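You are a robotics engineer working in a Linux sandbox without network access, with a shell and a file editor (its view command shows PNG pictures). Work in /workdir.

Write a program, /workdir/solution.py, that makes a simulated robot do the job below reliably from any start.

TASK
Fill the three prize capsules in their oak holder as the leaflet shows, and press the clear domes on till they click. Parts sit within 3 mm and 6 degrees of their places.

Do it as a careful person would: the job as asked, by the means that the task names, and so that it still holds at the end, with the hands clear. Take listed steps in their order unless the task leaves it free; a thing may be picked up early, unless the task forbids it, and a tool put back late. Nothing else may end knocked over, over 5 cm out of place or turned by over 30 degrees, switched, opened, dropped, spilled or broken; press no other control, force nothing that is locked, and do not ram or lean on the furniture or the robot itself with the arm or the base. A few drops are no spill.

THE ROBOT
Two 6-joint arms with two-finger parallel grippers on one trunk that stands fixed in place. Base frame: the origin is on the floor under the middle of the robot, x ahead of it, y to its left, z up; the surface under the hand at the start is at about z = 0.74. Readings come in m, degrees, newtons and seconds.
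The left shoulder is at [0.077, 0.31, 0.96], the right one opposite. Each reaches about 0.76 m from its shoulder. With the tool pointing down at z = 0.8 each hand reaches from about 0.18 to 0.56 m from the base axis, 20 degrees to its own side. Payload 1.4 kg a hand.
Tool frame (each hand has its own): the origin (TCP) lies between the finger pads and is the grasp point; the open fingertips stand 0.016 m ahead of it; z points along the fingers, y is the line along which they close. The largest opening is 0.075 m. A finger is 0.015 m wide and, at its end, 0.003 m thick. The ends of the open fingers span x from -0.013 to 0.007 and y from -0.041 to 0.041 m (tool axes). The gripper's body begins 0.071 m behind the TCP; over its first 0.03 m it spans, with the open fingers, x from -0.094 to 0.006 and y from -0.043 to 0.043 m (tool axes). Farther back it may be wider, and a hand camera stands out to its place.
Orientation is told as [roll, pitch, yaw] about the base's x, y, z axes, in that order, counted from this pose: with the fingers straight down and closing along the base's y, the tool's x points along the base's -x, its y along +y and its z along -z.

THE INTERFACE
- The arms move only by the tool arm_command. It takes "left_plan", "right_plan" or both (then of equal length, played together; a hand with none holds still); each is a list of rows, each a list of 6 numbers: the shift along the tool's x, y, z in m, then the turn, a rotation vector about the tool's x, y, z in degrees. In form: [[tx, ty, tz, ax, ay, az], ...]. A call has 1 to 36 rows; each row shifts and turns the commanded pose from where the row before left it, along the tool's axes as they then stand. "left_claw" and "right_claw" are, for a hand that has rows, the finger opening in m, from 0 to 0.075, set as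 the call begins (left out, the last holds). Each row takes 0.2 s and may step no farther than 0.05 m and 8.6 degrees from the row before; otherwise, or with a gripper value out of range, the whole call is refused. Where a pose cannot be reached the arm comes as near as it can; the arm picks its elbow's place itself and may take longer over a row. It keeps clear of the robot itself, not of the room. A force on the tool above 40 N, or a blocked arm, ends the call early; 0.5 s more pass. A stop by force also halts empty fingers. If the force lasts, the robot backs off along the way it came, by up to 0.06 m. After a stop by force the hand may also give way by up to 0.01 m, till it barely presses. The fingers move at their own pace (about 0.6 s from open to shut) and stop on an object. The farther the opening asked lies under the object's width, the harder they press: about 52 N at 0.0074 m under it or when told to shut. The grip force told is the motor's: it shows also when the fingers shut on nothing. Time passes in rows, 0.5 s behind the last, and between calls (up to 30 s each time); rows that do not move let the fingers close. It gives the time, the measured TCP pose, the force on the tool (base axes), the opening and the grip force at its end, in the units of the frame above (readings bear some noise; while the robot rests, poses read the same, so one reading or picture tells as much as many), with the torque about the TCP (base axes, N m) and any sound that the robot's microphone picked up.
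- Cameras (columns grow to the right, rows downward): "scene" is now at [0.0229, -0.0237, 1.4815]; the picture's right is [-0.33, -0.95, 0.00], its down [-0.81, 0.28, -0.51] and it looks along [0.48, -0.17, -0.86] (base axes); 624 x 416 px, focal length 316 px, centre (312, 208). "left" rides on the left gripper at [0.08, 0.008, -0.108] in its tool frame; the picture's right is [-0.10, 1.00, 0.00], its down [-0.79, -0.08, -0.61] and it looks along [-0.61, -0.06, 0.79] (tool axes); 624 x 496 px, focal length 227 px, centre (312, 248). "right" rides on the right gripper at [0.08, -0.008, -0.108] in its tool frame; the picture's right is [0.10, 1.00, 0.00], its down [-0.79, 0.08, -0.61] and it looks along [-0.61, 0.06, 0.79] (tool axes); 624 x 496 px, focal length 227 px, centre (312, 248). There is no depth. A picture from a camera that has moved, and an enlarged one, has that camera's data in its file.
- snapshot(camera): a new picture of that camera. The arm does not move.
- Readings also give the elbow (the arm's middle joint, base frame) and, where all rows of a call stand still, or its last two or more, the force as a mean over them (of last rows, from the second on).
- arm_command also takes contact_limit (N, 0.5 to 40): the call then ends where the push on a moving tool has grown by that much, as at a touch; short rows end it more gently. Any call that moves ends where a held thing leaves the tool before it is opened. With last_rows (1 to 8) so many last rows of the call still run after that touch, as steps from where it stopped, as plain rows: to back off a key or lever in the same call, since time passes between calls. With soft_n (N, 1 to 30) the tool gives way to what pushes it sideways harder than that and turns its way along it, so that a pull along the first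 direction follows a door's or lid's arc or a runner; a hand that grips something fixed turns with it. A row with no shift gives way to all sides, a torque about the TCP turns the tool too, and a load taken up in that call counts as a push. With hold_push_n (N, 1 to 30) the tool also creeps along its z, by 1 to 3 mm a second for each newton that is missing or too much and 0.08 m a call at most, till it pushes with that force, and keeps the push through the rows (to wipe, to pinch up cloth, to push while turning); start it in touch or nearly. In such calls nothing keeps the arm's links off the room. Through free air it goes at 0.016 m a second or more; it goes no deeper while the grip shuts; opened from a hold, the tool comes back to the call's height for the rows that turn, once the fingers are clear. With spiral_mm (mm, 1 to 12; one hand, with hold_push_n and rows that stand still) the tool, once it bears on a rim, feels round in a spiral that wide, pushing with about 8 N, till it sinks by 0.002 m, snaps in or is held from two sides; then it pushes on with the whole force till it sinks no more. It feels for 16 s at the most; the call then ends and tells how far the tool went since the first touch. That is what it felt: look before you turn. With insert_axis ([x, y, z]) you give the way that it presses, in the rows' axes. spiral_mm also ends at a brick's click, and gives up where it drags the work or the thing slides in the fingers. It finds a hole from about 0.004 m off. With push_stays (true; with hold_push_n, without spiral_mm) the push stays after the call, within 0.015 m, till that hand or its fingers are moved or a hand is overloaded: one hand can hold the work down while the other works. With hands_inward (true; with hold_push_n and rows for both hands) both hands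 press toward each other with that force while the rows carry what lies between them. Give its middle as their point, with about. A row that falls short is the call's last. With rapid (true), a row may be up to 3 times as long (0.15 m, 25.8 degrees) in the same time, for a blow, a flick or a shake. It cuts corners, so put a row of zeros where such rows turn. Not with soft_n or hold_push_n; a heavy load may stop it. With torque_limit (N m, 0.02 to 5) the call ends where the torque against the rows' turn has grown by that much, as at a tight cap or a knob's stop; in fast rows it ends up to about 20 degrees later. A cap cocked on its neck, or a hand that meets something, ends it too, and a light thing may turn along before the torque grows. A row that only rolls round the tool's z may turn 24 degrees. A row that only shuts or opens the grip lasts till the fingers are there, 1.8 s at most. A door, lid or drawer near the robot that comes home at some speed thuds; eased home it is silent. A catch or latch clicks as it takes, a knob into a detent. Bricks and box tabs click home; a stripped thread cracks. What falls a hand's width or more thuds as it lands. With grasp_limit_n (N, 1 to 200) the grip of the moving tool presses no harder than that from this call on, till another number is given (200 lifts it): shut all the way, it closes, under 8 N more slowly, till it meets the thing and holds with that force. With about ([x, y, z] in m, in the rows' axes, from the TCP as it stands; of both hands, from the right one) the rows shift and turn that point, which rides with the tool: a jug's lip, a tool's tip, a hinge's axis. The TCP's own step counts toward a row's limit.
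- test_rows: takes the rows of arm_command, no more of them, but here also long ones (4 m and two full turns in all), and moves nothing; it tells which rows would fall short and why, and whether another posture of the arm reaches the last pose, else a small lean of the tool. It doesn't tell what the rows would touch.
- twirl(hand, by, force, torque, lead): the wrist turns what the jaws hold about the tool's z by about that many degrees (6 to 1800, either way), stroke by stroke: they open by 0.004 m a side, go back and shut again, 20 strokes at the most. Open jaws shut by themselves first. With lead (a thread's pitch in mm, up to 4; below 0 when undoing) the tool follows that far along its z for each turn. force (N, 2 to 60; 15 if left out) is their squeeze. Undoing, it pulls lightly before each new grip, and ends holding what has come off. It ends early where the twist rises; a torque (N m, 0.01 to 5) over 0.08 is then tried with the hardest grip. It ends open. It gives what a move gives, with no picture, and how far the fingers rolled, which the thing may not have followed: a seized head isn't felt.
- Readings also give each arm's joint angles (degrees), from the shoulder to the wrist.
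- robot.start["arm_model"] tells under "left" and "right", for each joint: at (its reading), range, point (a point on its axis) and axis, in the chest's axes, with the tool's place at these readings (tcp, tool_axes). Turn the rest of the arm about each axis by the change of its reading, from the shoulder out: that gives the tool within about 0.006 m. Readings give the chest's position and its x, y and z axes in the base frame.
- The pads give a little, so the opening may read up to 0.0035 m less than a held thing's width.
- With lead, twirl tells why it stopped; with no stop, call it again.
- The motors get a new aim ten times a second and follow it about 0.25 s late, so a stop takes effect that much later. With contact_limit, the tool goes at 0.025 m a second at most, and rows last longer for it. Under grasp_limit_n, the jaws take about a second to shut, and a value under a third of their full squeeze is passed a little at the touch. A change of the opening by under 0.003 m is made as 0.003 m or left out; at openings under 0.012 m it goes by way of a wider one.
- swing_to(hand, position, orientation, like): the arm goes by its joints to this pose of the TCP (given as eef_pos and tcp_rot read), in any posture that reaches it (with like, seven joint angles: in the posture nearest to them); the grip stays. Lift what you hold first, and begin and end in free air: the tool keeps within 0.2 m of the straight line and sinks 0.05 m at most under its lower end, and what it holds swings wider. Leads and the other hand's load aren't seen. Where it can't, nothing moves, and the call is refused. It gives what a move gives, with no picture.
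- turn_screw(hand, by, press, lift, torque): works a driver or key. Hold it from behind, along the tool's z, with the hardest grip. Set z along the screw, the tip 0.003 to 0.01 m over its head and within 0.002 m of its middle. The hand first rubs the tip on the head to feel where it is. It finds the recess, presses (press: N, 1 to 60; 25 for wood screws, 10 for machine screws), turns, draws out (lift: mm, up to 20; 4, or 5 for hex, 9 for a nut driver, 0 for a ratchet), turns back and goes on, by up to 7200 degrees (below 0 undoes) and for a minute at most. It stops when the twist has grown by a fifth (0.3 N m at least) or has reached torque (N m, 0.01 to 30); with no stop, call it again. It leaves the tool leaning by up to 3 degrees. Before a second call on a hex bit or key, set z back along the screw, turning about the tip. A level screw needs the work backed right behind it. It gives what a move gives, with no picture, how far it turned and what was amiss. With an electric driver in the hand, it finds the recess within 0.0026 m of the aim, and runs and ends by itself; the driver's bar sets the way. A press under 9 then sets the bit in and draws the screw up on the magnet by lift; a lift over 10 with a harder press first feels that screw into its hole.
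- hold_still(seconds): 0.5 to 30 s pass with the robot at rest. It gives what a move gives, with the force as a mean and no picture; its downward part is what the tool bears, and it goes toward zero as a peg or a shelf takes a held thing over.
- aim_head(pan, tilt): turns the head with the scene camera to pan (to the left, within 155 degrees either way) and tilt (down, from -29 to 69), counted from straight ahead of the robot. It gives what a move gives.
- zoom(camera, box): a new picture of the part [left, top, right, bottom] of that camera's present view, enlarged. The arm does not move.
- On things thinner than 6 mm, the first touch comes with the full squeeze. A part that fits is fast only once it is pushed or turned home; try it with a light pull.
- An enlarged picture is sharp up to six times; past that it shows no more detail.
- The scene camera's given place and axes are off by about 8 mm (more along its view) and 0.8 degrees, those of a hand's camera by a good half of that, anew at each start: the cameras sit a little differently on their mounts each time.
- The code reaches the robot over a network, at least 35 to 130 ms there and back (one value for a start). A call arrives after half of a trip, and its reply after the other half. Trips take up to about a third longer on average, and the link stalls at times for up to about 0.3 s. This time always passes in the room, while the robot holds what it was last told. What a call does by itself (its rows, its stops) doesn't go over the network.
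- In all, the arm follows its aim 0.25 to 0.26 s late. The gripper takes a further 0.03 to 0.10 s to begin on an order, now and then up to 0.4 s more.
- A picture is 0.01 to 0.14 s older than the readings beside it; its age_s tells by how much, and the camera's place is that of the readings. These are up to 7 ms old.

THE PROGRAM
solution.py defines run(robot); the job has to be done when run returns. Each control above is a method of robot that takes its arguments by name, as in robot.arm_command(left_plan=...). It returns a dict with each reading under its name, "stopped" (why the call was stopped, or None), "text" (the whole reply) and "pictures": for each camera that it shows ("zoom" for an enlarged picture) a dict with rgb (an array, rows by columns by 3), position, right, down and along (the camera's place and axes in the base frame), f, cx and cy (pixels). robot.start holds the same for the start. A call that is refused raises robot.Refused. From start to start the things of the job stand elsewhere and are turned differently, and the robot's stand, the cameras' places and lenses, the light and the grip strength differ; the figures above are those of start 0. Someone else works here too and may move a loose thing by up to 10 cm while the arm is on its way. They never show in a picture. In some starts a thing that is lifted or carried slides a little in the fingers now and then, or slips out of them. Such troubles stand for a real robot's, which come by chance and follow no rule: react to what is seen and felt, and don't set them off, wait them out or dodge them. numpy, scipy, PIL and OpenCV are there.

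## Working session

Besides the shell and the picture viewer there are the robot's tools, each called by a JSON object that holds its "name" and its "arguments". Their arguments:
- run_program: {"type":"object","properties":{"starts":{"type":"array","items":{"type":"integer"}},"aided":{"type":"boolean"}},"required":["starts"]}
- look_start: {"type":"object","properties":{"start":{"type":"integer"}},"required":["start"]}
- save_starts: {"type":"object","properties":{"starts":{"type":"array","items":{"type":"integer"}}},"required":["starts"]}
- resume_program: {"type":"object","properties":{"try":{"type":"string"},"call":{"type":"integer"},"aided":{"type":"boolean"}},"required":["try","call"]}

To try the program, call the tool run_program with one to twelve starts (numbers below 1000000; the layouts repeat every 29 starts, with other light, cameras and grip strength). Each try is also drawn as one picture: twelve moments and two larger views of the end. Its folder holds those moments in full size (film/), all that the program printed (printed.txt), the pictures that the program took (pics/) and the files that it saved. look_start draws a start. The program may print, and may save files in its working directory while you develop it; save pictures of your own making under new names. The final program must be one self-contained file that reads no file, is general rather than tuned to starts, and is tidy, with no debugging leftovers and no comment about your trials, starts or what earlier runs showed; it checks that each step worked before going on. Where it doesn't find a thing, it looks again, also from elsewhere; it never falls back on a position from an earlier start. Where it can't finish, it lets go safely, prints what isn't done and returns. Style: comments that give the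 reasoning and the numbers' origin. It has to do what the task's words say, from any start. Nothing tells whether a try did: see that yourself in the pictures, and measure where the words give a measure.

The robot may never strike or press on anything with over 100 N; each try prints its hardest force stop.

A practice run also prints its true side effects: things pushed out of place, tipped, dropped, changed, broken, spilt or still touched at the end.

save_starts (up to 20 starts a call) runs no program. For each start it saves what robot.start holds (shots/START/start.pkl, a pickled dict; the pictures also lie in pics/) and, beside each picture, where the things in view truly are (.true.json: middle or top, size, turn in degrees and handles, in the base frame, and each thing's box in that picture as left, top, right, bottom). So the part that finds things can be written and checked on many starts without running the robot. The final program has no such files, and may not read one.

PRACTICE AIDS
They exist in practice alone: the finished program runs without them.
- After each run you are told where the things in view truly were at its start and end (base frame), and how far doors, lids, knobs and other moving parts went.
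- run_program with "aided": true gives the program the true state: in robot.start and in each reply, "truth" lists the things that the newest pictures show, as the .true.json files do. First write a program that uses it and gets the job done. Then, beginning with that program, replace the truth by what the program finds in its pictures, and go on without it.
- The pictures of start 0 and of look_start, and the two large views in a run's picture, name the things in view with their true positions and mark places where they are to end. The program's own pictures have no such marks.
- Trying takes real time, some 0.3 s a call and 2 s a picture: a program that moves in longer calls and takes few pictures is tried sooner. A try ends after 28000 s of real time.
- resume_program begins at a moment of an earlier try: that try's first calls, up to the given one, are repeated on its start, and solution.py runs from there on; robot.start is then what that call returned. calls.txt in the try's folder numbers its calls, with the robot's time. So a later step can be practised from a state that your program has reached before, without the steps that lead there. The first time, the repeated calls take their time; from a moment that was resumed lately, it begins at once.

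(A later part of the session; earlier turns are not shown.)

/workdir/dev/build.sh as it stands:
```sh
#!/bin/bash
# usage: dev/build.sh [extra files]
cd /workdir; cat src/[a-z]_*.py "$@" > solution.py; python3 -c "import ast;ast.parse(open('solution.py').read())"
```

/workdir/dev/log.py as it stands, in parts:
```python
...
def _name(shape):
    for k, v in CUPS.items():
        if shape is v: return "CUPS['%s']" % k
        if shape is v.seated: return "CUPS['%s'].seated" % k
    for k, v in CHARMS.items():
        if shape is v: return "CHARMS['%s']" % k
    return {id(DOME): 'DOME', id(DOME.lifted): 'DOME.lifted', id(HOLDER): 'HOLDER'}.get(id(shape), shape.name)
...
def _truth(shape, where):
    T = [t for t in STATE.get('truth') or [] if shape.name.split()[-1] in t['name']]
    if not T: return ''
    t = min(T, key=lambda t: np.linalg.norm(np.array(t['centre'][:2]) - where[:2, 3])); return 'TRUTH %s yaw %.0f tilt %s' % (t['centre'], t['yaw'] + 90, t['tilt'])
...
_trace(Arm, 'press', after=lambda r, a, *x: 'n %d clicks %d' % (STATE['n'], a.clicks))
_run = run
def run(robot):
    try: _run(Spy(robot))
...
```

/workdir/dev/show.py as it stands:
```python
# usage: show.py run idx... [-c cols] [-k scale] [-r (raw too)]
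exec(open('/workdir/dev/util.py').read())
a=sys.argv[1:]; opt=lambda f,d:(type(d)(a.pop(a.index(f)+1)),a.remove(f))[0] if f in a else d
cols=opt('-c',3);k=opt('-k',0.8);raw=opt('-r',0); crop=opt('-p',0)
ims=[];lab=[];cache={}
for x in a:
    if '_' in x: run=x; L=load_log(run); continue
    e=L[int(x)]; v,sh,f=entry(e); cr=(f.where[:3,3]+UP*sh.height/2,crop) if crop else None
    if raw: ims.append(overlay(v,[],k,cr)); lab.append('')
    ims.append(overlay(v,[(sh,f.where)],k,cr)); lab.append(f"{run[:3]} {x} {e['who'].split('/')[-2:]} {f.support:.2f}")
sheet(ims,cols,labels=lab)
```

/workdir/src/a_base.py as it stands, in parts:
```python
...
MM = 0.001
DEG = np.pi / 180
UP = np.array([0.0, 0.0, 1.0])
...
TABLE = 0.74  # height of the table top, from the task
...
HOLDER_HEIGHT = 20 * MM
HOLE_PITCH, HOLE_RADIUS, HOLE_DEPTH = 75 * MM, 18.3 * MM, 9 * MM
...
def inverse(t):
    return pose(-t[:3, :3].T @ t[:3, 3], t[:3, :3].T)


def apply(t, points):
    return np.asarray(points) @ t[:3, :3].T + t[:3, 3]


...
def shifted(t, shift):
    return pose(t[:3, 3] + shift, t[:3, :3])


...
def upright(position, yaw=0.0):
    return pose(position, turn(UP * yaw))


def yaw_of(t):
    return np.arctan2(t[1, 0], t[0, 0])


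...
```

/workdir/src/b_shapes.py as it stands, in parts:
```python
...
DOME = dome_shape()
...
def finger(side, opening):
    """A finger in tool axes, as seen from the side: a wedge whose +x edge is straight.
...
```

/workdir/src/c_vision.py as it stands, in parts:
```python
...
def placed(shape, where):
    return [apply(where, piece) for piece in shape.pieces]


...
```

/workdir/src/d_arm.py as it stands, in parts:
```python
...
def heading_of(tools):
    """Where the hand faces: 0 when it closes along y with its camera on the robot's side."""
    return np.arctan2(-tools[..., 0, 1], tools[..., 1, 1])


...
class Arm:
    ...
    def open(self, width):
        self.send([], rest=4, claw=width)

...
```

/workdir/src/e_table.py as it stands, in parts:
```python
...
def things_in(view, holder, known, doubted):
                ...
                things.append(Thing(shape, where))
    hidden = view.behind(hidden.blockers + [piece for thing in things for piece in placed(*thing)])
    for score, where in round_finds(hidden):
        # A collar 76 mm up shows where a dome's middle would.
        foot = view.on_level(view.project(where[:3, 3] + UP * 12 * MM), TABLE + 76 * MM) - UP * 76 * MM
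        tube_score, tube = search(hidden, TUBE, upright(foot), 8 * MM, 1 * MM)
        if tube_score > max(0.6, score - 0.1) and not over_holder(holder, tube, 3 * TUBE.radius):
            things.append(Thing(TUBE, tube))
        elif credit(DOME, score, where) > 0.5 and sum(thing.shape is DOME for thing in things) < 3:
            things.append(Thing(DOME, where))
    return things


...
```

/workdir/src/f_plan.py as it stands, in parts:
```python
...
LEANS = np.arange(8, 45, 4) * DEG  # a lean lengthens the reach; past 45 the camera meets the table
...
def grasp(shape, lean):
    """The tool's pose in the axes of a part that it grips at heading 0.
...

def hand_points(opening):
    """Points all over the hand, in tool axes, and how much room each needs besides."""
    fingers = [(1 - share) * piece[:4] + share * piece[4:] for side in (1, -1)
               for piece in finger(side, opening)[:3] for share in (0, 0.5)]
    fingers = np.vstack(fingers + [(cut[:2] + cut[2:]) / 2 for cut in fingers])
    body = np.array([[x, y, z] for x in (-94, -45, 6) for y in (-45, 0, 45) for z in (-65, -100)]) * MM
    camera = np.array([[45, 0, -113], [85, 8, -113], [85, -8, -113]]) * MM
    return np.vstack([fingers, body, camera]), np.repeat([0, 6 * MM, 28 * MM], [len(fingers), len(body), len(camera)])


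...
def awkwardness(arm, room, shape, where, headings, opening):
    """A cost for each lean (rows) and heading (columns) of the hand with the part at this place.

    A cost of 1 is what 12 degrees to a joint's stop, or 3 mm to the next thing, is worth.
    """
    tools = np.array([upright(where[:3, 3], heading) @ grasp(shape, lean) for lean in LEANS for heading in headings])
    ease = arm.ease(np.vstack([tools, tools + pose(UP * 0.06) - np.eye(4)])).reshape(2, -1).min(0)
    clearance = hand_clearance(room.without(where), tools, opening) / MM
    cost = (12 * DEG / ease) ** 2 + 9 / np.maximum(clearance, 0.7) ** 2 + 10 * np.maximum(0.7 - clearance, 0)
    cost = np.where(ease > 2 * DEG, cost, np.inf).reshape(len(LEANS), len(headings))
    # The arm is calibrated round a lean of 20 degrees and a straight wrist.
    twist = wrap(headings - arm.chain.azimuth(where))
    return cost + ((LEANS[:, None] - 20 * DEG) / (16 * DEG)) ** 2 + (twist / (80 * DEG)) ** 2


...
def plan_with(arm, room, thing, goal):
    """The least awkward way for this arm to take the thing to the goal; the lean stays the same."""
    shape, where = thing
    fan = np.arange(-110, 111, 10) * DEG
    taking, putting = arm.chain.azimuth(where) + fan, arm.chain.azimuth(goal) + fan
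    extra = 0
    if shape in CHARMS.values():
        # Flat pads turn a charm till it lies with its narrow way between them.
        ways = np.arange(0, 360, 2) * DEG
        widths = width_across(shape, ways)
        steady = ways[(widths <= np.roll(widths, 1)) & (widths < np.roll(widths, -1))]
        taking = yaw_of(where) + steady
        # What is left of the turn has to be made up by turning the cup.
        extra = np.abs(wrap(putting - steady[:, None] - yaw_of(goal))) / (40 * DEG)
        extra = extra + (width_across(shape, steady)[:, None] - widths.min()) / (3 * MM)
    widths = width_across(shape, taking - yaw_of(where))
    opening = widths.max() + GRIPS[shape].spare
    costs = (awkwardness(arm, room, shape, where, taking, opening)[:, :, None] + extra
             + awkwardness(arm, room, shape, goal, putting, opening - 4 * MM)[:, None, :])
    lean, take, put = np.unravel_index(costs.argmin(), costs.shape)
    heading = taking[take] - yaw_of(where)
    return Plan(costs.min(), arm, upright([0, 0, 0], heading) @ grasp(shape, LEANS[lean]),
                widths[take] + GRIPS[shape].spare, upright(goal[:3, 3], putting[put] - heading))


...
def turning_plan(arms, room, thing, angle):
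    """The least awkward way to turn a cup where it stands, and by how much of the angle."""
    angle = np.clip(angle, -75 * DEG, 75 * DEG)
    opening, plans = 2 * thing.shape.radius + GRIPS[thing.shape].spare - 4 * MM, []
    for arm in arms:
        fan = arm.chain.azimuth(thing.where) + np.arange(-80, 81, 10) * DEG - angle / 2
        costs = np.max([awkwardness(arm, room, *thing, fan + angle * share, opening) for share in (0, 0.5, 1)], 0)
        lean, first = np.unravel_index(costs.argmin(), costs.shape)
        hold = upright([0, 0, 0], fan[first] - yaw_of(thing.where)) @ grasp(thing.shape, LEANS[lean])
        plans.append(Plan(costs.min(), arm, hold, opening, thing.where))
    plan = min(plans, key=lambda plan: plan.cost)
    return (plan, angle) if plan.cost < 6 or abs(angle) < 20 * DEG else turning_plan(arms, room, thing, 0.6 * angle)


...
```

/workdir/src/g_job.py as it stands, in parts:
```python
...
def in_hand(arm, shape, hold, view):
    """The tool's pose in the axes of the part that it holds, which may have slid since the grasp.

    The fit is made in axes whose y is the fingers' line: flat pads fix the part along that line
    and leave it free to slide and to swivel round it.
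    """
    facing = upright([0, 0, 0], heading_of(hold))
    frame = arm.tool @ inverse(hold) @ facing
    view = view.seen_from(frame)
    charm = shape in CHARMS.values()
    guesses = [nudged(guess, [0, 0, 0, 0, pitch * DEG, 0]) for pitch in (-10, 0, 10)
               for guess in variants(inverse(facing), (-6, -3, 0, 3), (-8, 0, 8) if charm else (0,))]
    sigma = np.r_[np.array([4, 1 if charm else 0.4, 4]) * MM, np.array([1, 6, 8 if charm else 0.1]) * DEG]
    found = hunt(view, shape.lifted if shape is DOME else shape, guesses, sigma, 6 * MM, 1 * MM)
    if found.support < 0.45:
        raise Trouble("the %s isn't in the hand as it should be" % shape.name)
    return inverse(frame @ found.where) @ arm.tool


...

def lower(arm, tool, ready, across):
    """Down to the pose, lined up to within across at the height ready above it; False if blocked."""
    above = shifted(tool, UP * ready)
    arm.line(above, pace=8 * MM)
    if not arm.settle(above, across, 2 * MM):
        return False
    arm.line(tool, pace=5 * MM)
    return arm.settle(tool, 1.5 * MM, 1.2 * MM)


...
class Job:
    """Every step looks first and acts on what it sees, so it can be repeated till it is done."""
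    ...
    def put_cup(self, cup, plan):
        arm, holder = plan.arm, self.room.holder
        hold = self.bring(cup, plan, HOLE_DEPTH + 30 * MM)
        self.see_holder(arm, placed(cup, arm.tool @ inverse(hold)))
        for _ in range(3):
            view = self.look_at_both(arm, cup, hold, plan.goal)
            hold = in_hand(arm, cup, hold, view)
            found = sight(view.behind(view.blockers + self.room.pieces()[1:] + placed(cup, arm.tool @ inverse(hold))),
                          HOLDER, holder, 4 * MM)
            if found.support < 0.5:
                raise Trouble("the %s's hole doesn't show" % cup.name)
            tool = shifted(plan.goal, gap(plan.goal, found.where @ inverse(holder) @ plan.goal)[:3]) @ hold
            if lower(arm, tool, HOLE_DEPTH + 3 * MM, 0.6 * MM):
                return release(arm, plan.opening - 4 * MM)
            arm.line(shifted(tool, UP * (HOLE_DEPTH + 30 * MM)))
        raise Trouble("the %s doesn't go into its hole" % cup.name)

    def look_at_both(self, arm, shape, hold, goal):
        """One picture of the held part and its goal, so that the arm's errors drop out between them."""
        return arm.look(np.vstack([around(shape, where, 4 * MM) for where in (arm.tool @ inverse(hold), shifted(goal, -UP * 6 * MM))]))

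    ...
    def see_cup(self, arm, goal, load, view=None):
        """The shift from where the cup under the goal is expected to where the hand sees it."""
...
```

```bash
cd /workdir && grep -n "" runs/019_start0/printed.txt | sed -n '25,42p' | cut -c1-330; sed -n '66,80p' runs/019_start0/calls.txt | cut -c1-260; python3 dev/show.py 019_start0 17 44 53 64 56 67 -k 1 -c 3
```

```text
25:carry pink cup at [638.6 130.9 740. ] put_cup left cost 1.4 lean 28 goal [512.3  40.2] yaw -14  (call 54, t 91, cpu 21)
26:   [14] carry/reach_for/sight pink cup sup 0.88 vis 1.00 off [ 1.3  0.9 -0.5  0.6  0.6 -0. ] at [640.  131.8 739.5] yaw 0.0
27:   settle -> True n 0 miss [0.5 1.2 0.  0.1 0.1 0.1] F [-0.9, 0.7, -0.3]
28:   settle -> True n 1 miss [ 0.6 -0.9  0.9  0.  -0.3 -0.1] F [-2.1, 0.9, 0.2]
29:   close -> width 42.1
30:   [15] bring/held/in_hand pink cup sup 0.90 vis 0.90 off [0.6 0.1 5.5 0.5 0.1 0. ] at [0.6 0.1 5.5] yaw 16.3
31:   [16] carry/put_cup/see_holder holder sup 0.81 vis 0.96 off [-0.4 -0.5  0.3 -0.   0.  -0.1] at [512.1 -35.3 740.3] yaw -0.0
32:   [17] carry/put_cup/in_hand pink cup sup 0.85 vis 0.90 off [-0.7  0.1  0.8  0.  -0.7 -0. ] at [-0.7  0.1  0.8] yaw 16.4
33:   [18] carry/put_cup/sight holder sup 0.77 vis 0.57 off [-0.2 -0.6  0.1  0.1  0.1 -0. ] at [512.2 -35.3 740.1] yaw 0.1
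34:   settle -> True n 5 miss [ 0.1  0.3  2.1 -0.1  0.  -0.1] F [-0.4, -0.6, -0.1]
35:   !! call 78 arm_command stopped in row 4 (left hand): the force on the tool passed its limit at 40 N (the readings are from after the stop); the commanded pose is now the measured one ['stopped in row 4 (left hand): the force on the tool passed its limit at 40 N (the readings are from after the stop); the commanded pose is 
36:   [19] bring/held/in_hand pink cup sup 0.92 vis 0.90 off [0.6 0.1 5.5 0.5 0.1 0. ] at [0.6 0.1 5.5] yaw 16.3
37:   settle -> True n 0 miss [-0.4  1.  -1.9  0.1  0.4 -0. ] F [-0.1, -0.3, -0.4]
38:   settle -> True n 0 miss [ 0.1  0.3  0.4 -0.   0.1  0.1] F [-0.2, 0.1, 0.9]
39:Trying again: the left arm was stopped: stopped in row 4 (left hand): the force on the tool passed its limit at 40 N (the readings are from after the stop); the commanded pose is now the measured one
40:   [20] g/in_place/sight pink cup sup 0.30 vis 1.00 off [-4.9 -1.  -0.   0.1  0.2 -0. ] at [507.4  39.2 751. ] yaw 0.1
41:   in_place -> False TRUTH [0.554, 0.163, 0.754] yaw -15 tilt 0 cup TRUTH [0.554, 0.163, 0.754] yaw -15 tilt 0
42:   survey -> pink(318,-28) blue(555,159) green(449,214) star(462,-52) heart(391,85) flower(530,226) tube(558,341) dome(518,-402) dome(658,-341) dome(327,-205)
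66 122.7 s zoom
67 124.0 s hold_still
68 124.1 s zoom
69 126.8 s arm_command
70 128.1 s arm_command
71 129.3 s arm_command
72 130.4 s arm_command
73 131.6 s arm_command
74 132.7 s arm_command
75 134.1 s arm_command
76 135.4 s arm_command
77 136.8 s arm_command
78 138.4 s arm_command
79 140.0 s hold_still
80 141.1 s arm_command
```

View /workdir/tmp/m.png

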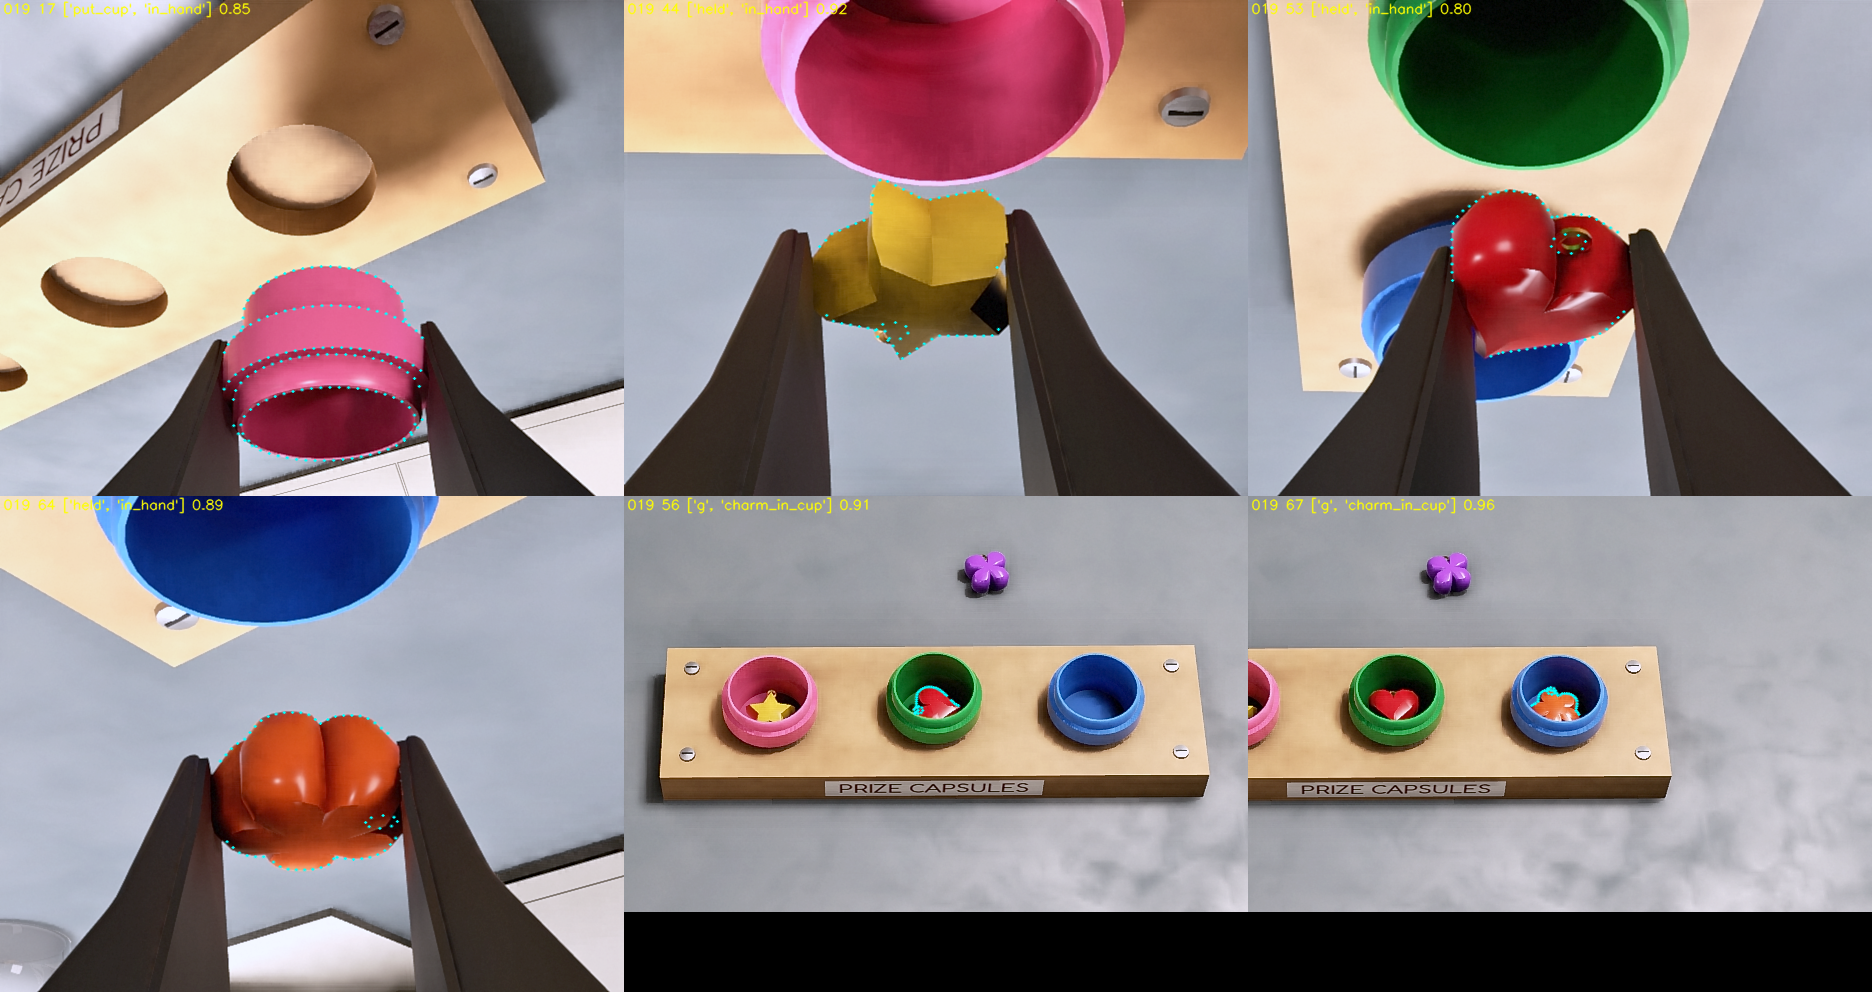

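```bash
cd /workdir && python3 - <<'E'
p='src/f_plan.py'; s=open(p).read()
s=s.replace('''def hand_points(opening):''','''def hold_at(shape, heading, lean):
    """The tool's pose in the axes of a part that it grips at this heading, midway between its sides."""
    facing = upright([0, 0, 0], heading)
    across = shape.points @ facing[:3, 1]
    return facing @ shifted(grasp(shape, lean), [0, (across.min() + across.max()) / 2, 0])


def hand_points(opening):''')
s=s.replace("upright([0, 0, 0], heading) @ grasp(shape, LEANS[lean]),","hold_at(shape, heading, LEANS[lean]),")
s=s.replace("hold = upright([0, 0, 0], fan[first] - yaw_of(thing.where)) @ grasp(thing.shape, LEANS[lean])","hold = hold_at(thing.shape, fan[first] - yaw_of(thing.where), LEANS[lean])")
s=s.replace("tools = np.array([upright(where[:3, 3], heading) @ grasp(shape, lean) for lean in LEANS for heading in headings])","tools = np.array([where @ hold_at(shape, heading - yaw_of(where), lean) for lean in LEANS for heading in headings])")
open(p,'w').write(s)
p='src/g_job.py'; s=open(p).read()
s=s.replace('''def lower(arm, tool, ready, across):
    """Down to the pose, lined up to within across at the height ready above it; False if blocked."""
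    above = shifted(tool, UP * ready)
''','''def lower(arm, tool, ready, across, floor=TABLE):
    """Down to the pose, lined up to within across at the height ready above it; False if blocked.

    The fingertips stay above the floor, even if a part that sits high in them has to fall a little.
    """
    above = shifted(tool, UP * ready)
    tool = shifted(tool, UP * max(floor + 2 * MM - apply(tool, finger(1, arm.width)[0])[:, 2].min(), 0))
''').replace("lower(arm, tool, HOLE_DEPTH + 3 * MM, 0.6 * MM)","lower(arm, tool, HOLE_DEPTH + 3 * MM, 0.6 * MM, TABLE + HOLDER_HEIGHT)")
s=s.replace("(-6, -3, 0, 3), (-8, 0, 8) if charm","(-6, -3, 0, 3, 6), (-8, 0, 8) if charm")
open(p,'w').write(s)
p='src/e_table.py'; s=open(p).read()
s=s.replace(" and sum(thing.shape is DOME for thing in things) < 3:",":")
open(p,'w').write(s)
p='dev/log.py'; s=open(p).read()
s=s.replace("_run = run\n",'''_dipped = dipped
def dipped(goal, hold, opening):
    STATE['drop'] = (goal, hold); r = _dipped(goal, hold, opening); print('   dipped %.1f' % (((r @ inverse(hold))[2, 3] - goal[2, 3]) / MM)); return r
_put_charm = Job.put_charm
def put_charm(j, c, p):
    STATE['charm'] = (j, c); return _put_charm(j, c, p)
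Job.put_charm = put_charm
_release = release
def release(arm, opening):
    if STATE.get('drop'):
        goal, hold = STATE.pop('drop'); j, c = STATE['charm']
        v = j.look_at_both(arm, c, hold, shifted(goal, -UP * 12 * MM))
        try:
            sh = j.see_cup(arm, goal, placed(c, arm.tool @ inverse(hold)), v); print('   PREDROP cup moved', sh / MM, 'charm-cup', ((arm.tool @ inverse(hold))[:2, 3] - goal[:2, 3] - sh[:2]) / MM, 'heading %.0f' % (heading_of(arm.tool) / DEG), _truth(c, goal))
        except Trouble as e: print(e)
    _release(arm, opening)
_survey = Job.survey
def survey(j, *a):
    _survey(j, *a)
    if len(STATE.setdefault('rooms', [])) < 1 or STATE.get('keep'): STATE['rooms'].append(0); pickle.dump((j.room.holder, j.room.distances, [(_name(s), w) for s, w in j.room.things]), open('room.pkl', 'wb'))
Job.survey = survey
_run = run
''')
open(p,'w').write(s)
E
dev/build.sh dev/log.py
```

```text
(no output)
```

{"name": "run_program", "arguments": {"starts": [1,4,5,10], "aided": true}}

```text
start 1: the program ran to its end; ended at 949 s after 528 calls; force stops 0; side effects: none; picture: runs/020_start1/film.png
truly, at the start (base frame, m): capsule cup middle [0.278, 0.215, 0.754], turned 48.0 degrees; puffy star charm middle [0.59, 0.282, 0.746], turned 76.0 degrees; capsule cup middle [0.422, 0.224, 0.754], turned 36.0 degrees; puffy heart charm middle [0.385, -0.135, 0.746], turned 124.0 degrees; capsule cup middle [0.571, 0.404, 0.754], turned -153.0 degrees; puffy flower charm middle [0.473, 0.36, 0.746], turned 7.0 degrees; capsule dome middle [0.339, 0.066, 0.754], turned 111.0 degrees; capsule dome middle [0.563, -0.272, 0.754], turned -7.0 degrees; capsule dome middle [0.538, -0.083, 0.754], turned -39.0 degrees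; dispenser tube middle [0.505, 0.445, 0.781], turned -90.0 degrees; gumball bead middle [0.425, 0.495, 0.764], turned -90.0 degrees; gumball bead middle [0.425, 0.545, 0.764], turned -90.0 degrees; bead rest middle [0.425, 0.545, 0.747], turned -90.0 degrees; dispenser lid middle [0.505, 0.52, 0.746], turned -90.0 degrees; puffy butterfly charm middle [0.551, 0.04, 0.746], turned -78.0 degrees; gumball bead middle [0.425, 0.595, 0.764], turned -90.0 degrees
truly, at the end (base frame, m): capsule cup middle [0.46, 0.144, 0.765], turned 33.0 degrees; puffy star charm middle [0.461, 0.143, 0.76], turned -91.0 degrees; capsule cup middle [0.46, 0.069, 0.765], turned 49.0 degrees; puffy heart charm middle [0.458, 0.068, 0.76], turned -90.0 degrees; capsule cup middle [0.459, -0.004, 0.765], turned 150.0 degrees; puffy flower charm middle [0.459, -0.002, 0.76], turned -90.0 degrees; capsule dome middle [0.46, 0.144, 0.787], turned 133.0 degrees; capsule dome middle [0.46, 0.069, 0.787], turned 35.0 degrees; capsule dome middle [0.459, -0.004, 0.787], turned -29.0 degrees; gumball bead middle [0.425, 0.545, 0.764], turned -90.0 degrees; gumball bead middle [0.425, 0.495, 0.764], turned -90.0 degrees; gumball bead middle [0.425, 0.595, 0.764], turned -90.0 degrees; bead rest middle [0.425, 0.545, 0.747], turned -90.0 degrees; dispenser tube middle [0.505, 0.445, 0.781], turned -90.0 degrees; dispenser lid middle [0.505, 0.52, 0.746], turned -90.0 degrees; catch cup middle [0.505, 0.595, 0.749], turned -90.0 degrees
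rvey -> dome(545,-89) tube(511,440)
   [92] fit_dome/reach_for/sight dome sup 0.79 vis 1.00 off [-0.8 -0.4  2.5 -0.1 -0.   0. ] at [467.1  64.1 775.5] yaw 0.3
   settle -> True n 1 miss [-0.9  0.8 -0.   0.1  0.2 -0. ] F [0.7, 0.7, -0.2]
   settle -> True n 0 miss [ 0.8  0.5  0.2  0.1 -0.   0. ] F [-0.7, 0.0, 0.3]
   close -> width 43.2
   !! call 471 arm_command None ['heard: snap']
   press -> n 6 clicks 2
achieve == fit_dome   (call 474, t 842, cpu 113)
   [93] g/in_place/sight dome sup 0.32 vis 1.00 off [-4.5  5.9  0.3  0.1 -0.  -0. ] at [463.7  -4.7 773.3] yaw 0.3
   in_place -> False TRUTH [0.46, 0.069, 0.787] yaw 125 tilt 0 cup TRUTH [0.459, -0.004, 0.765] yaw 239 tilt 0
   survey -> dome(545,-89) tube(511,440)
carry dome at [545. -89. 740.] put_dome right cost 0.2 lean 20 goal [468.3 -10.5] yaw 12  (call 479, t 850, cpu 115)
   [94] carry/reach_for/sight dome sup 0.82 vis 1.00 off [ 0.7  1.4  2.5 -0.1 -0.1 -0. ] at [545.7 -87.6 742.5] yaw -0.0
   settle -> True n 0 miss [-0.3  1.   0.  -0.2  0.3  0.1] F [-0.4, -0.4, -0.3]
   settle -> True n 5 miss [ 0.7  0.3  0.7  0.1 -0.   0.1] F [-0.5, 0.6, 0.1]
   close -> width 43.5
   [95] bring/held/in_hand dome sup 0.75 vis 0.91 off [ 1.1 -0.1 -0.7 -0.2 -0.7 -0. ] at [ 1.1 -0.1 -0.7] yaw -23.5
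   [96] carry/put_dome/see_holder holder sup 0.95 vis 0.61 off [-1.3  0.9  1.  -0.1  0.3  0.1] at [466.6  65.4 741. ] yaw 0.5
   settle -> True n 1 miss [ 0.6  0.5  0.4  0.3  0.  -0. ] F [-0.8, -0.9, -0.8]
   [97] carry/put_dome/in_hand dome sup 0.81 vis 0.91 off [ 0.2  0.1 -0.2 -0.2 -0.4 -0. ] at [ 0.2  0.1 -0.2] yaw -23.5
   [98] put_dome/see_cup/sight blue cup sup 0.92 vis 1.00 off [-1.3  1.3  0.6 -0.1 -0.1  0. ] at [467.   -9.2 751.6] yaw 0.0
   settle -> True n 3 miss [-0.4 -0.   0.6  0.1 -0.2 -0.1] F [-0.5, 0.1, 0.0]
   [99] g/in_place/sight dome sup 0.67 vis 1.00 off [-1.1  0.5  0.3  0.   0.3 -0. ] at [467.2 -10.  773.3] yaw 0.3
   in_place -> True TRUTH [0.459, -0.004, 0.788] yaw 61 tilt 0 cup TRUTH [0.46, -0.004, 0.765] yaw 239 tilt 0
   survey -> tube(511,440)
   [100] fit_dome/reach_for/sight dome sup 0.80 vis 1.00 off [-2.4  0.6  2.7  0.  -0.1 -0. ] at [465.9  -9.9 775.7] yaw 0.3
   settle -> True n 1 miss [ 0.9  0.7  1.9  0.3 -0.4 -0. ] F [-0.3, -1.0, -0.4]
   settle -> True n 0 miss [-0.6 -0.7 -0.7 -0.2  0.1  0. ] F [0.0, 0.3, 0.3]
   close -> width 43.2
   !! call 523 arm_command None ['heard: snap']
   press -> n 6 clicks 1
Done: three capsules are filled and clicked shut.
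END calls 528 t 948.9 cpu 121

start 4: the program ran to its end; ended at 976 s after 550 calls; force stops 0; side effects: none; picture: runs/020_start4/film.png
truly, at the start (base frame, m): capsule cup middle [0.604, 0.35, 0.754], turned -121.0 degrees; puffy star charm middle [0.51, 0.069, 0.746], turned 163.0 degrees; capsule cup middle [0.399, 0.083, 0.754], turned -143.0 degrees; puffy heart charm middle [0.518, 0.133, 0.746], turned -27.0 degrees; capsule cup middle [0.478, 0.193, 0.754], turned -102.0 degrees; puffy flower charm middle [0.486, 0.263, 0.746], turned -54.0 degrees; capsule dome middle [0.529, -0.295, 0.754], turned 88.0 degrees; capsule dome middle [0.44, -0.161, 0.754], turned 104.0 degrees; capsule dome middle [0.372, -0.073, 0.754], turned -111.0 degrees; gumball bead middle [0.425, 0.545, 0.764], turned -90.0 degrees; gumball bead middle [0.425, 0.495, 0.764], turned -90.0 degrees; gumball bead middle [0.425, 0.445, 0.764], turned -90.0 degrees; bead rest middle [0.425, 0.495, 0.747], turned -90.0 degrees; catch cup middle [0.505, 0.545, 0.749], turned -90.0 degrees; dispenser lid middle [0.505, 0.47, 0.746], turned -90.0 degrees; dispenser tube middle [0.505, 0.395, 0.781], turned -90.0 degrees
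truly, at the end (base frame, m): capsule cup middle [0.461, 0.096, 0.771], turned -117.0 degrees; puffy star charm middle [0.462, 0.093, 0.765], turned -100.0 degrees; capsule cup middle [0.46, 0.019, 0.765], turned -175.0 degrees; puffy heart charm middle [0.458, 0.016, 0.763], turned -108.0 degrees; capsule cup middle [0.46, -0.054, 0.765], turned 85.0 degrees; puffy flower charm middle [0.461, -0.055, 0.76], turned 126.0 degrees; capsule dome middle [0.32, -0.031, 0.754], turned 113.0 degrees; capsule dome middle [0.44, -0.161, 0.754], turned 104.0 degrees; capsule dome middle [0.394, 0.075, 0.754], turned -65.0 degrees; gumball bead middle [0.425, 0.495, 0.764], turned -90.0 degrees; gumball bead middle [0.425, 0.545, 0.764], turned -90.0 degrees; gumball bead middle [0.425, 0.445, 0.764], turned -90.0 degrees; bead rest middle [0.425, 0.495, 0.747], turned -90.0 degrees; dispenser tube middle [0.505, 0.395, 0.781], turned -90.0 degrees; catch cup middle [0.505, 0.545, 0.749], turned -90.0 degrees; dispenser lid middle [0.505, 0.47, 0.746], turned -90.0 degrees
 yaw 52.1
   [100] carry/put_dome/see_holder holder sup 0.86 vis 0.62 off [-0.1  1.   1.1  0.   1.   0.2] at [460.3  22.6 741.1] yaw 0.2
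   settle -> True n 0 miss [ 0.3  0.1 -1.  -0.2 -0.2 -0. ] F [-1.4, 0.2, 0.1]
   [101] carry/put_dome/in_hand dome sup 0.82 vis 0.85 off [ 0.2 -0.  -0.2  0.1 -0.2  0. ] at [ 0.2 -0.  -0.2] yaw 52.1
   [102] put_dome/see_cup/sight pink cup sup 0.37 vis 1.00 off [ 2.7 -1.   1.5  0.1 -0.1 -0. ] at [463.2  95.6 752.5] yaw -0.0
   [103] bring/held/in_hand dome sup 0.68 vis 0.85 off [ 0.1  0.1  1.   0.3 -0.5 -0. ] at [0.1 0.1 1. ] yaw 52.1
   settle -> True n 0 miss [ 0.2 -0.9 -0.5 -0.1  0.2  0.2] F [0.0, -0.4, 0.7]
   settle -> True n 0 miss [ 0.3 -0.5 -0.2 -0.2 -0.   0.2] F [-0.6, -0.1, -0.3]
Trying again: the pink cup doesn't show in its hole
   [104] g/in_place/sight dome sup 0.53 vis 1.00 off [-4.2  0.9  0.3 -0.   0.  -0. ] at [456.2  97.5 773.3] yaw -0.0
   in_place -> False TRUTH [0.394, 0.075, 0.754] yaw 25 tilt 180 cup TRUTH [0.461, 0.096, 0.771] yaw -27 tilt 27
   survey -> dome(438,-158) dome(406,77) tube(505,398) dome(318,-29) dome(494,349)
carry dome at [318. -29. 740.] put_dome left cost 0.1 lean 20 goal [460.4  96.6] yaw 25  (call 521, t 920, cpu 122)
   [105] carry/reach_for/sight dome sup 0.72 vis 1.00 off [ 0.5 -0.1 -0.1  0.1  0.1  0. ] at [318.5 -29.1 739.9] yaw 0.0
   settle -> True n 0 miss [ 0.8  1.2 -1.   0.3 -0.1  0. ] F [0.7, -0.8, 0.4]
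   settle -> True n 0 miss [ 0.1  0.8 -0.8  0.3  0.  -0. ] F [0.4, 0.4, 0.4]
   close -> width 42.4
   [106] bring/held/in_hand dome sup 0.79 vis 0.88 off [ 0.3  0.1 -2.4  0.1  0.2 -0. ] at [ 0.3  0.1 -2.4] yaw 51.9
   [107] carry/put_dome/see_holder holder sup 0.87 vis 0.63 off [ 0.9  0.8 -0.4 -0.  -0.1  0.1] at [461.3  22.4 739.6] yaw 0.1
   settle -> True n 1 miss [ 1.  -0.5  1.1  0.1 -0.1  0. ] F [-0.3, 1.0, -0.4]
   [108] carry/put_dome/in_hand dome sup 0.75 vis 0.88 off [ 0.2 -0.  -0.2  0.  -0.3 -0. ] at [ 0.2 -0.  -0.2] yaw 51.9
   [109] put_dome/see_cup/sight pink cup sup 0.37 vis 1.00 off [ 2.8 -1.6  0.2 -0.5 -0.5  0. ] at [463.2  95.  751.2] yaw 0.0
   [110] bring/held/in_hand dome sup 0.67 vis 0.89 off [ 0.5  0.1 -2.6  0.  -0.  -0. ] at [ 0.5  0.1 -2.6] yaw 51.9
   settle -> True n 0 miss [ 1.3  0.3 -0.1  0.1 -0.   0.2] F [0.6, 0.4, 0.3]
   settle -> True n 0 miss [ 1.  -0.8  0.1  0.1 -0.   0.1] F [0.0, 1.0, 1.0]
Trying again: the pink cup doesn't show in its hole
Not done: a dome clicked on the pink cup, and what comes after it.
END calls 550 t 976.5 cpu 124

start 5: the program ran to its end; ended at 950 s after 508 calls; force stops 0; side effects: none; picture: runs/020_start5/film.png
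truly, at the start (base frame, m): capsule cup middle [0.536, 0.311, 0.754], turned -22.0 degrees; capsule cup middle [0.394, 0.297, 0.754], turned -25.0 degrees; puffy heart charm middle [0.433, 0.109, 0.746], turned -69.0 degrees; capsule cup middle [0.493, 0.233, 0.754], turned -109.0 degrees; puffy flower charm middle [0.651, -0.13, 0.746], turned -22.0 degrees; capsule dome middle [0.576, 0.117, 0.754], turned 47.0 degrees; capsule dome middle [0.555, -0.151, 0.754], turned 55.0 degrees; capsule dome middle [0.542, -0.273, 0.754], turned 81.0 degrees; gumball bead middle [0.475, 0.495, 0.764], turned -90.0 degrees; dispenser tube middle [0.555, 0.445, 0.781], turned -90.0 degrees; puffy butterfly charm middle [0.601, 0.04, 0.746], turned -78.0 degrees; gumball bead middle [0.475, 0.545, 0.764], turned -90.0 degrees; bead rest middle [0.475, 0.545, 0.747], turned -90.0 degrees; dispenser lid middle [0.555, 0.52, 0.746], turned -90.0 degrees; gumball bead middle [0.475, 0.595, 0.764], turned -90.0 degrees
truly, at the end (base frame, m): capsule cup middle [0.51, 0.144, 0.765], turned -45.0 degrees; capsule cup middle [0.509, 0.07, 0.765], turned -46.0 degrees; puffy heart charm middle [0.51, 0.07, 0.76], turned -89.0 degrees; capsule cup middle [0.51, -0.005, 0.765], turned -125.0 degrees; puffy flower charm middle [0.508, -0.003, 0.76], turned -92.0 degrees; capsule dome middle [0.51, 0.144, 0.787], turned 38.0 degrees; capsule dome middle [0.509, 0.07, 0.787], turned 79.0 degrees; capsule dome middle [0.51, -0.005, 0.787], turned 110.0 degrees; gumball bead middle [0.475, 0.545, 0.764], turned -90.0 degrees; gumball bead middle [0.475, 0.495, 0.764], turned -90.0 degrees; gumball bead middle [0.475, 0.595, 0.764], turned -90.0 degrees; bead rest middle [0.475,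 0.545, 0.747], turned -90.0 degrees; dispenser tube middle [0.555, 0.445, 0.781], turned -90.0 degrees; dispenser lid middle [0.555, 0.52, 0.746], turned -90.0 degrees; catch cup middle [0.555, 0.595, 0.749], turned -90.0 degrees
ome/reach_for/sight dome sup 0.78 vis 1.00 off [-1.9 -0.7  1.9 -0.  -0.2  0. ] at [493.6  61.2 774.9] yaw -0.2
   settle -> True n 1 miss [-0.5  0.8  1.2  0.2  0.2  0.1] F [-0.9, 0.5, 0.2]
   settle -> True n 2 miss [-0.4 -0.3  1.2  0.1 -0.   0. ] F [0.4, -0.4, -1.0]
   close -> width 42.4
   !! call 449 arm_command None ['heard: snap']
   press -> n 6 clicks 2
achieve == fit_dome   (call 452, t 837, cpu 116)
   [90] g/in_place/sight dome sup 0.33 vis 1.00 off [-5.4  4.3 -0.3 -0.   0.  -0. ] at [489.8  -8.8 772.7] yaw -0.2
   in_place -> False TRUTH [0.509, 0.07, 0.787] yaw 169 tilt 0 cup TRUTH [0.509, -0.005, 0.765] yaw -36 tilt 0
   survey -> tube(543,438) dome(524,-280) dome(735,-76) dome(738,26)
carry dome at [ 524. -280.  740.] put_dome right cost 0.2 lean 20 goal [495.2 -13.1] yaw 31  (call 457, t 846, cpu 119)
   [91] carry/reach_for/sight dome sup 0.85 vis 1.00 off [ 1.3 -4.   3.3 -0.4  0.   0. ] at [ 525.3 -284.   743.3] yaw 0.0
   settle -> True n 1 miss [-0.8 -0.5 -0.1  0.1  0.3  0.1] F [-0.3, 0.7, -0.1]
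   settle -> True n 2 miss [ 0.4 -0.   0.8 -0.1 -0.1 -0.2] F [-0.1, 1.4, 0.7]
   close -> width 42.6
   [92] bring/held/in_hand dome sup 0.76 vis 0.88 off [ 0.5 -0.3  0.7 -0.5 -0.8 -0. ] at [ 0.5 -0.3  0.7] yaw -2.5
   [93] carry/put_dome/see_holder holder sup 0.88 vis 0.61 off [-0.8  0.  -0.2 -0.4  0.7  0. ] at [494.6  61.9 739.8] yaw -0.2
   settle -> True n 0 miss [-0.5 -0.1 -1.7  0.2 -0.  -0.1] F [-0.2, 0.8, -0.1]
   [94] carry/put_dome/in_hand dome sup 0.84 vis 0.86 off [ 0.4  0.1 -0.2 -0.2 -0.1 -0. ] at [ 0.4  0.1 -0.2] yaw -2.5
   [95] put_dome/see_cup/sight blue cup sup 0.96 vis 1.00 off [-1.  -0.3  0.2 -0.   0.   0. ] at [494.1 -13.4 751.2] yaw 0.0
   settle -> True n 4 miss [ 0.3 -0.   0.5 -0.1 -0.1  0.3] F [1.5, 0.1, -0.6]
   [96] g/in_place/sight dome sup 0.68 vis 1.00 off [-0.4 -0.8  0.3  0.1  0.1  0. ] at [494.7 -13.9 773.3] yaw -0.2
   in_place -> True TRUTH [0.509, -0.006, 0.788] yaw 200 tilt 0 cup TRUTH [0.509, -0.005, 0.765] yaw -36 tilt 0
   survey -> tube(543,438) dome(735,-75)
   [97] fit_dome/reach_for/sight dome sup 0.79 vis 1.00 off [-1.5 -1.4  2.5  0.  -0.1  0. ] at [493.6 -14.5 775.5] yaw -0.2
   settle -> True n 0 miss [-0.1 -0.8  0.7 -0.  -0.   0.1] F [1.0, -1.2, -0.3]
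   settle -> True n 3 miss [-0.9 -0.   0.2 -0.  -0.   0. ] F [1.8, 1.4, 0.0]
   close -> width 42.3
   !! call 502 arm_command None ['heard: snap']
   press -> n 6 clicks 1
Done: three capsules are filled and clicked shut.
END calls 508 t 949.5 cpu 125

start 10: the program ran to its end; ended at 761 s after 403 calls; force stops 0; side effects: none; picture: runs/020_start10/film.png
truly, at the start (base frame, m): capsule cup middle [0.578, 0.283, 0.754], turned -81.0 degrees; puffy star charm middle [0.36, 0.31, 0.746], turned -13.0 degrees; capsule cup middle [0.651, -0.001, 0.754], turned -21.0 degrees; puffy heart charm middle [0.669, 0.188, 0.746], turned 7.0 degrees; capsule cup middle [0.542, 0.387, 0.754], turned -171.0 degrees; puffy flower charm middle [0.382, 0.16, 0.746], turned -77.0 degrees; capsule dome middle [0.432, -0.133, 0.754], turned -168.0 degrees; capsule dome middle [0.511, -0.074, 0.754], turned 86.0 degrees; capsule dome middle [0.578, -0.104, 0.754], turned 74.0 degrees; puffy butterfly charm middle [0.601, 0.09, 0.746], turned -78.0 degrees
truly, at the end (base frame, m): capsule cup middle [0.509, 0.194, 0.765], turned -93.0 degrees; puffy star charm middle [0.511, 0.196, 0.76], turned -90.0 degrees; capsule cup middle [0.511, 0.119, 0.765], turned -23.0 degrees; puffy heart charm middle [0.51, 0.12, 0.76], turned -91.0 degrees; capsule cup middle [0.51, 0.044, 0.765], turned 151.0 degrees; puffy flower charm middle [0.508, 0.045, 0.76], turned -90.0 degrees; capsule dome middle [0.432, -0.133, 0.754], turned -168.0 degrees; capsule dome middle [0.511, -0.074, 0.754], turned 86.0 degrees; capsule dome middle [0.578, -0.104, 0.754], turned 74.0 degrees; gumball bead middle [0.475, 0.545, 0.764], turned -90.0 degrees; gumball bead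 middle [0.475, 0.595, 0.764], turned -90.0 degrees; bead rest middle [0.475, 0.595, 0.747], turned -90.0 degrees; gumball bead middle [0.475, 0.645, 0.764], turned -90.0 degrees; dispenser tube middle [0.555, 0.495, 0.781], turned -90.0 degrees; dispenser lid middle [0.555, 0.57, 0.746], turned -90.0 degrees; catch cup middle [0.555, 0.645, 0.749], turned -90.0 degrees
76,-116) dome(428,-139) dome(738,411)
   [70] turn_cup/reach_for/sight blue cup sup 0.75 vis 1.00 off [-0.3 -2.3 -0.8  0.5  0.5  0. ] at [512.2  32.5 750.2] yaw -1.2
   settle -> True n 0 miss [-0.1  1.2  0.   0.2  0.1 -0.1] F [-0.2, -0.2, 0.3]
   settle -> True n 0 miss [ 0.4  0.4 -0.6  0.2  0.3  0.1] F [0.3, 0.0, -0.4]
   close -> width 43.2
   [71] fit_charm/g/charm_in_cup flower sup 0.89 vis 0.49 off [-1.1 -0.6 -0.   0.  -0.   4.8] at [511.5  34.2 754. ] yaw 3.6
   charm_in_cup -> off [-1.1 -0.6] yaw 4.8 TRUTH [0.509, 0.045, 0.76] yaw 4 tilt 0 cup TRUTH [0.51, 0.044, 0.765] yaw 245 tilt 0
turn_cup -4.8  (call 359, t 660, cpu 87)
   survey -> dome(509,-84) tube(567,484) dome(573,-116) dome(428,-138) dome(738,413)
   [72] turn_cup/reach_for/sight blue cup sup 0.72 vis 1.00 off [ 0.4 -1.6 -1.1  0.4  0.6  0. ] at [512.9  33.2 749.9] yaw -1.2
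   settle -> True n 0 miss [-0.6  0.8 -1.6  0.3  0.2 -0.1] F [0.2, 0.2, -0.4]
   settle -> True n 0 miss [-0.8  0.4 -0.8  0.2  0.4  0.1] F [0.0, 0.8, 0.4]
   close -> width 43.2
   [73] fit_charm/g/charm_in_cup flower sup 0.92 vis 0.49 off [-0.9 -0.6 -0.   0.   0.  -3.5] at [511.7  34.2 754. ] yaw -4.7
   charm_in_cup -> off [-0.9 -0.6] yaw -3.5 TRUTH [0.509, 0.045, 0.76] yaw -1 tilt 0 cup TRUTH [0.51, 0.043, 0.765] yaw 240 tilt 0
turn_cup 3.5  (call 373, t 693, cpu 91)
   survey -> dome(509,-84) tube(567,483) dome(575,-117) dome(428,-138) dome(738,411)
   [74] turn_cup/reach_for/sight blue cup sup 0.74 vis 1.00 off [-0.1 -2.4 -0.8  0.3  0.6  0. ] at [512.4  32.4 750.2] yaw -1.2
   settle -> True n 0 miss [-0.7  1.2  1.   0.   0.2  0.1] F [0.6, 0.3, 0.3]
   settle -> True n 1 miss [ 0.8 -0.1  0.5 -0.   0.   0. ] F [-0.5, -0.1, 0.8]
   close -> width 43.4
   [75] fit_charm/g/charm_in_cup flower sup 0.89 vis 0.49 off [-1.1 -0.8  0.   0.  -0.   2.9] at [511.4  34.  754. ] yaw 1.7
   charm_in_cup -> off [-1.1 -0.8] yaw 2.9 TRUTH [0.509, 0.045, 0.76] yaw 2 tilt 0 cup TRUTH [0.51, 0.044, 0.765] yaw 243 tilt 0
turn_cup -2.9  (call 388, t 726, cpu 95)
   survey -> tube(567,483) dome(509,-84) dome(573,-116) dome(428,-139) dome(738,411)
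   [76] turn_cup/reach_for/sight blue cup sup 0.74 vis 1.00 off [ 0.1 -1.8 -0.7  0.5  0.5  0. ] at [512.7  33.  750.3] yaw -1.2
   settle -> True n 0 miss [-0.7  0.3 -1.3  0.3  0.1 -0. ] F [-0.1, 0.3, 0.4]
   settle -> True n 1 miss [-0.8  1.2  1.1  0.1  0.4  0. ] F [0.6, 0.0, -0.1]
   close -> width 43.2
Not done: the flower in the blue cup, and what comes after it.
END calls 403 t 760.9 cpu 98
```

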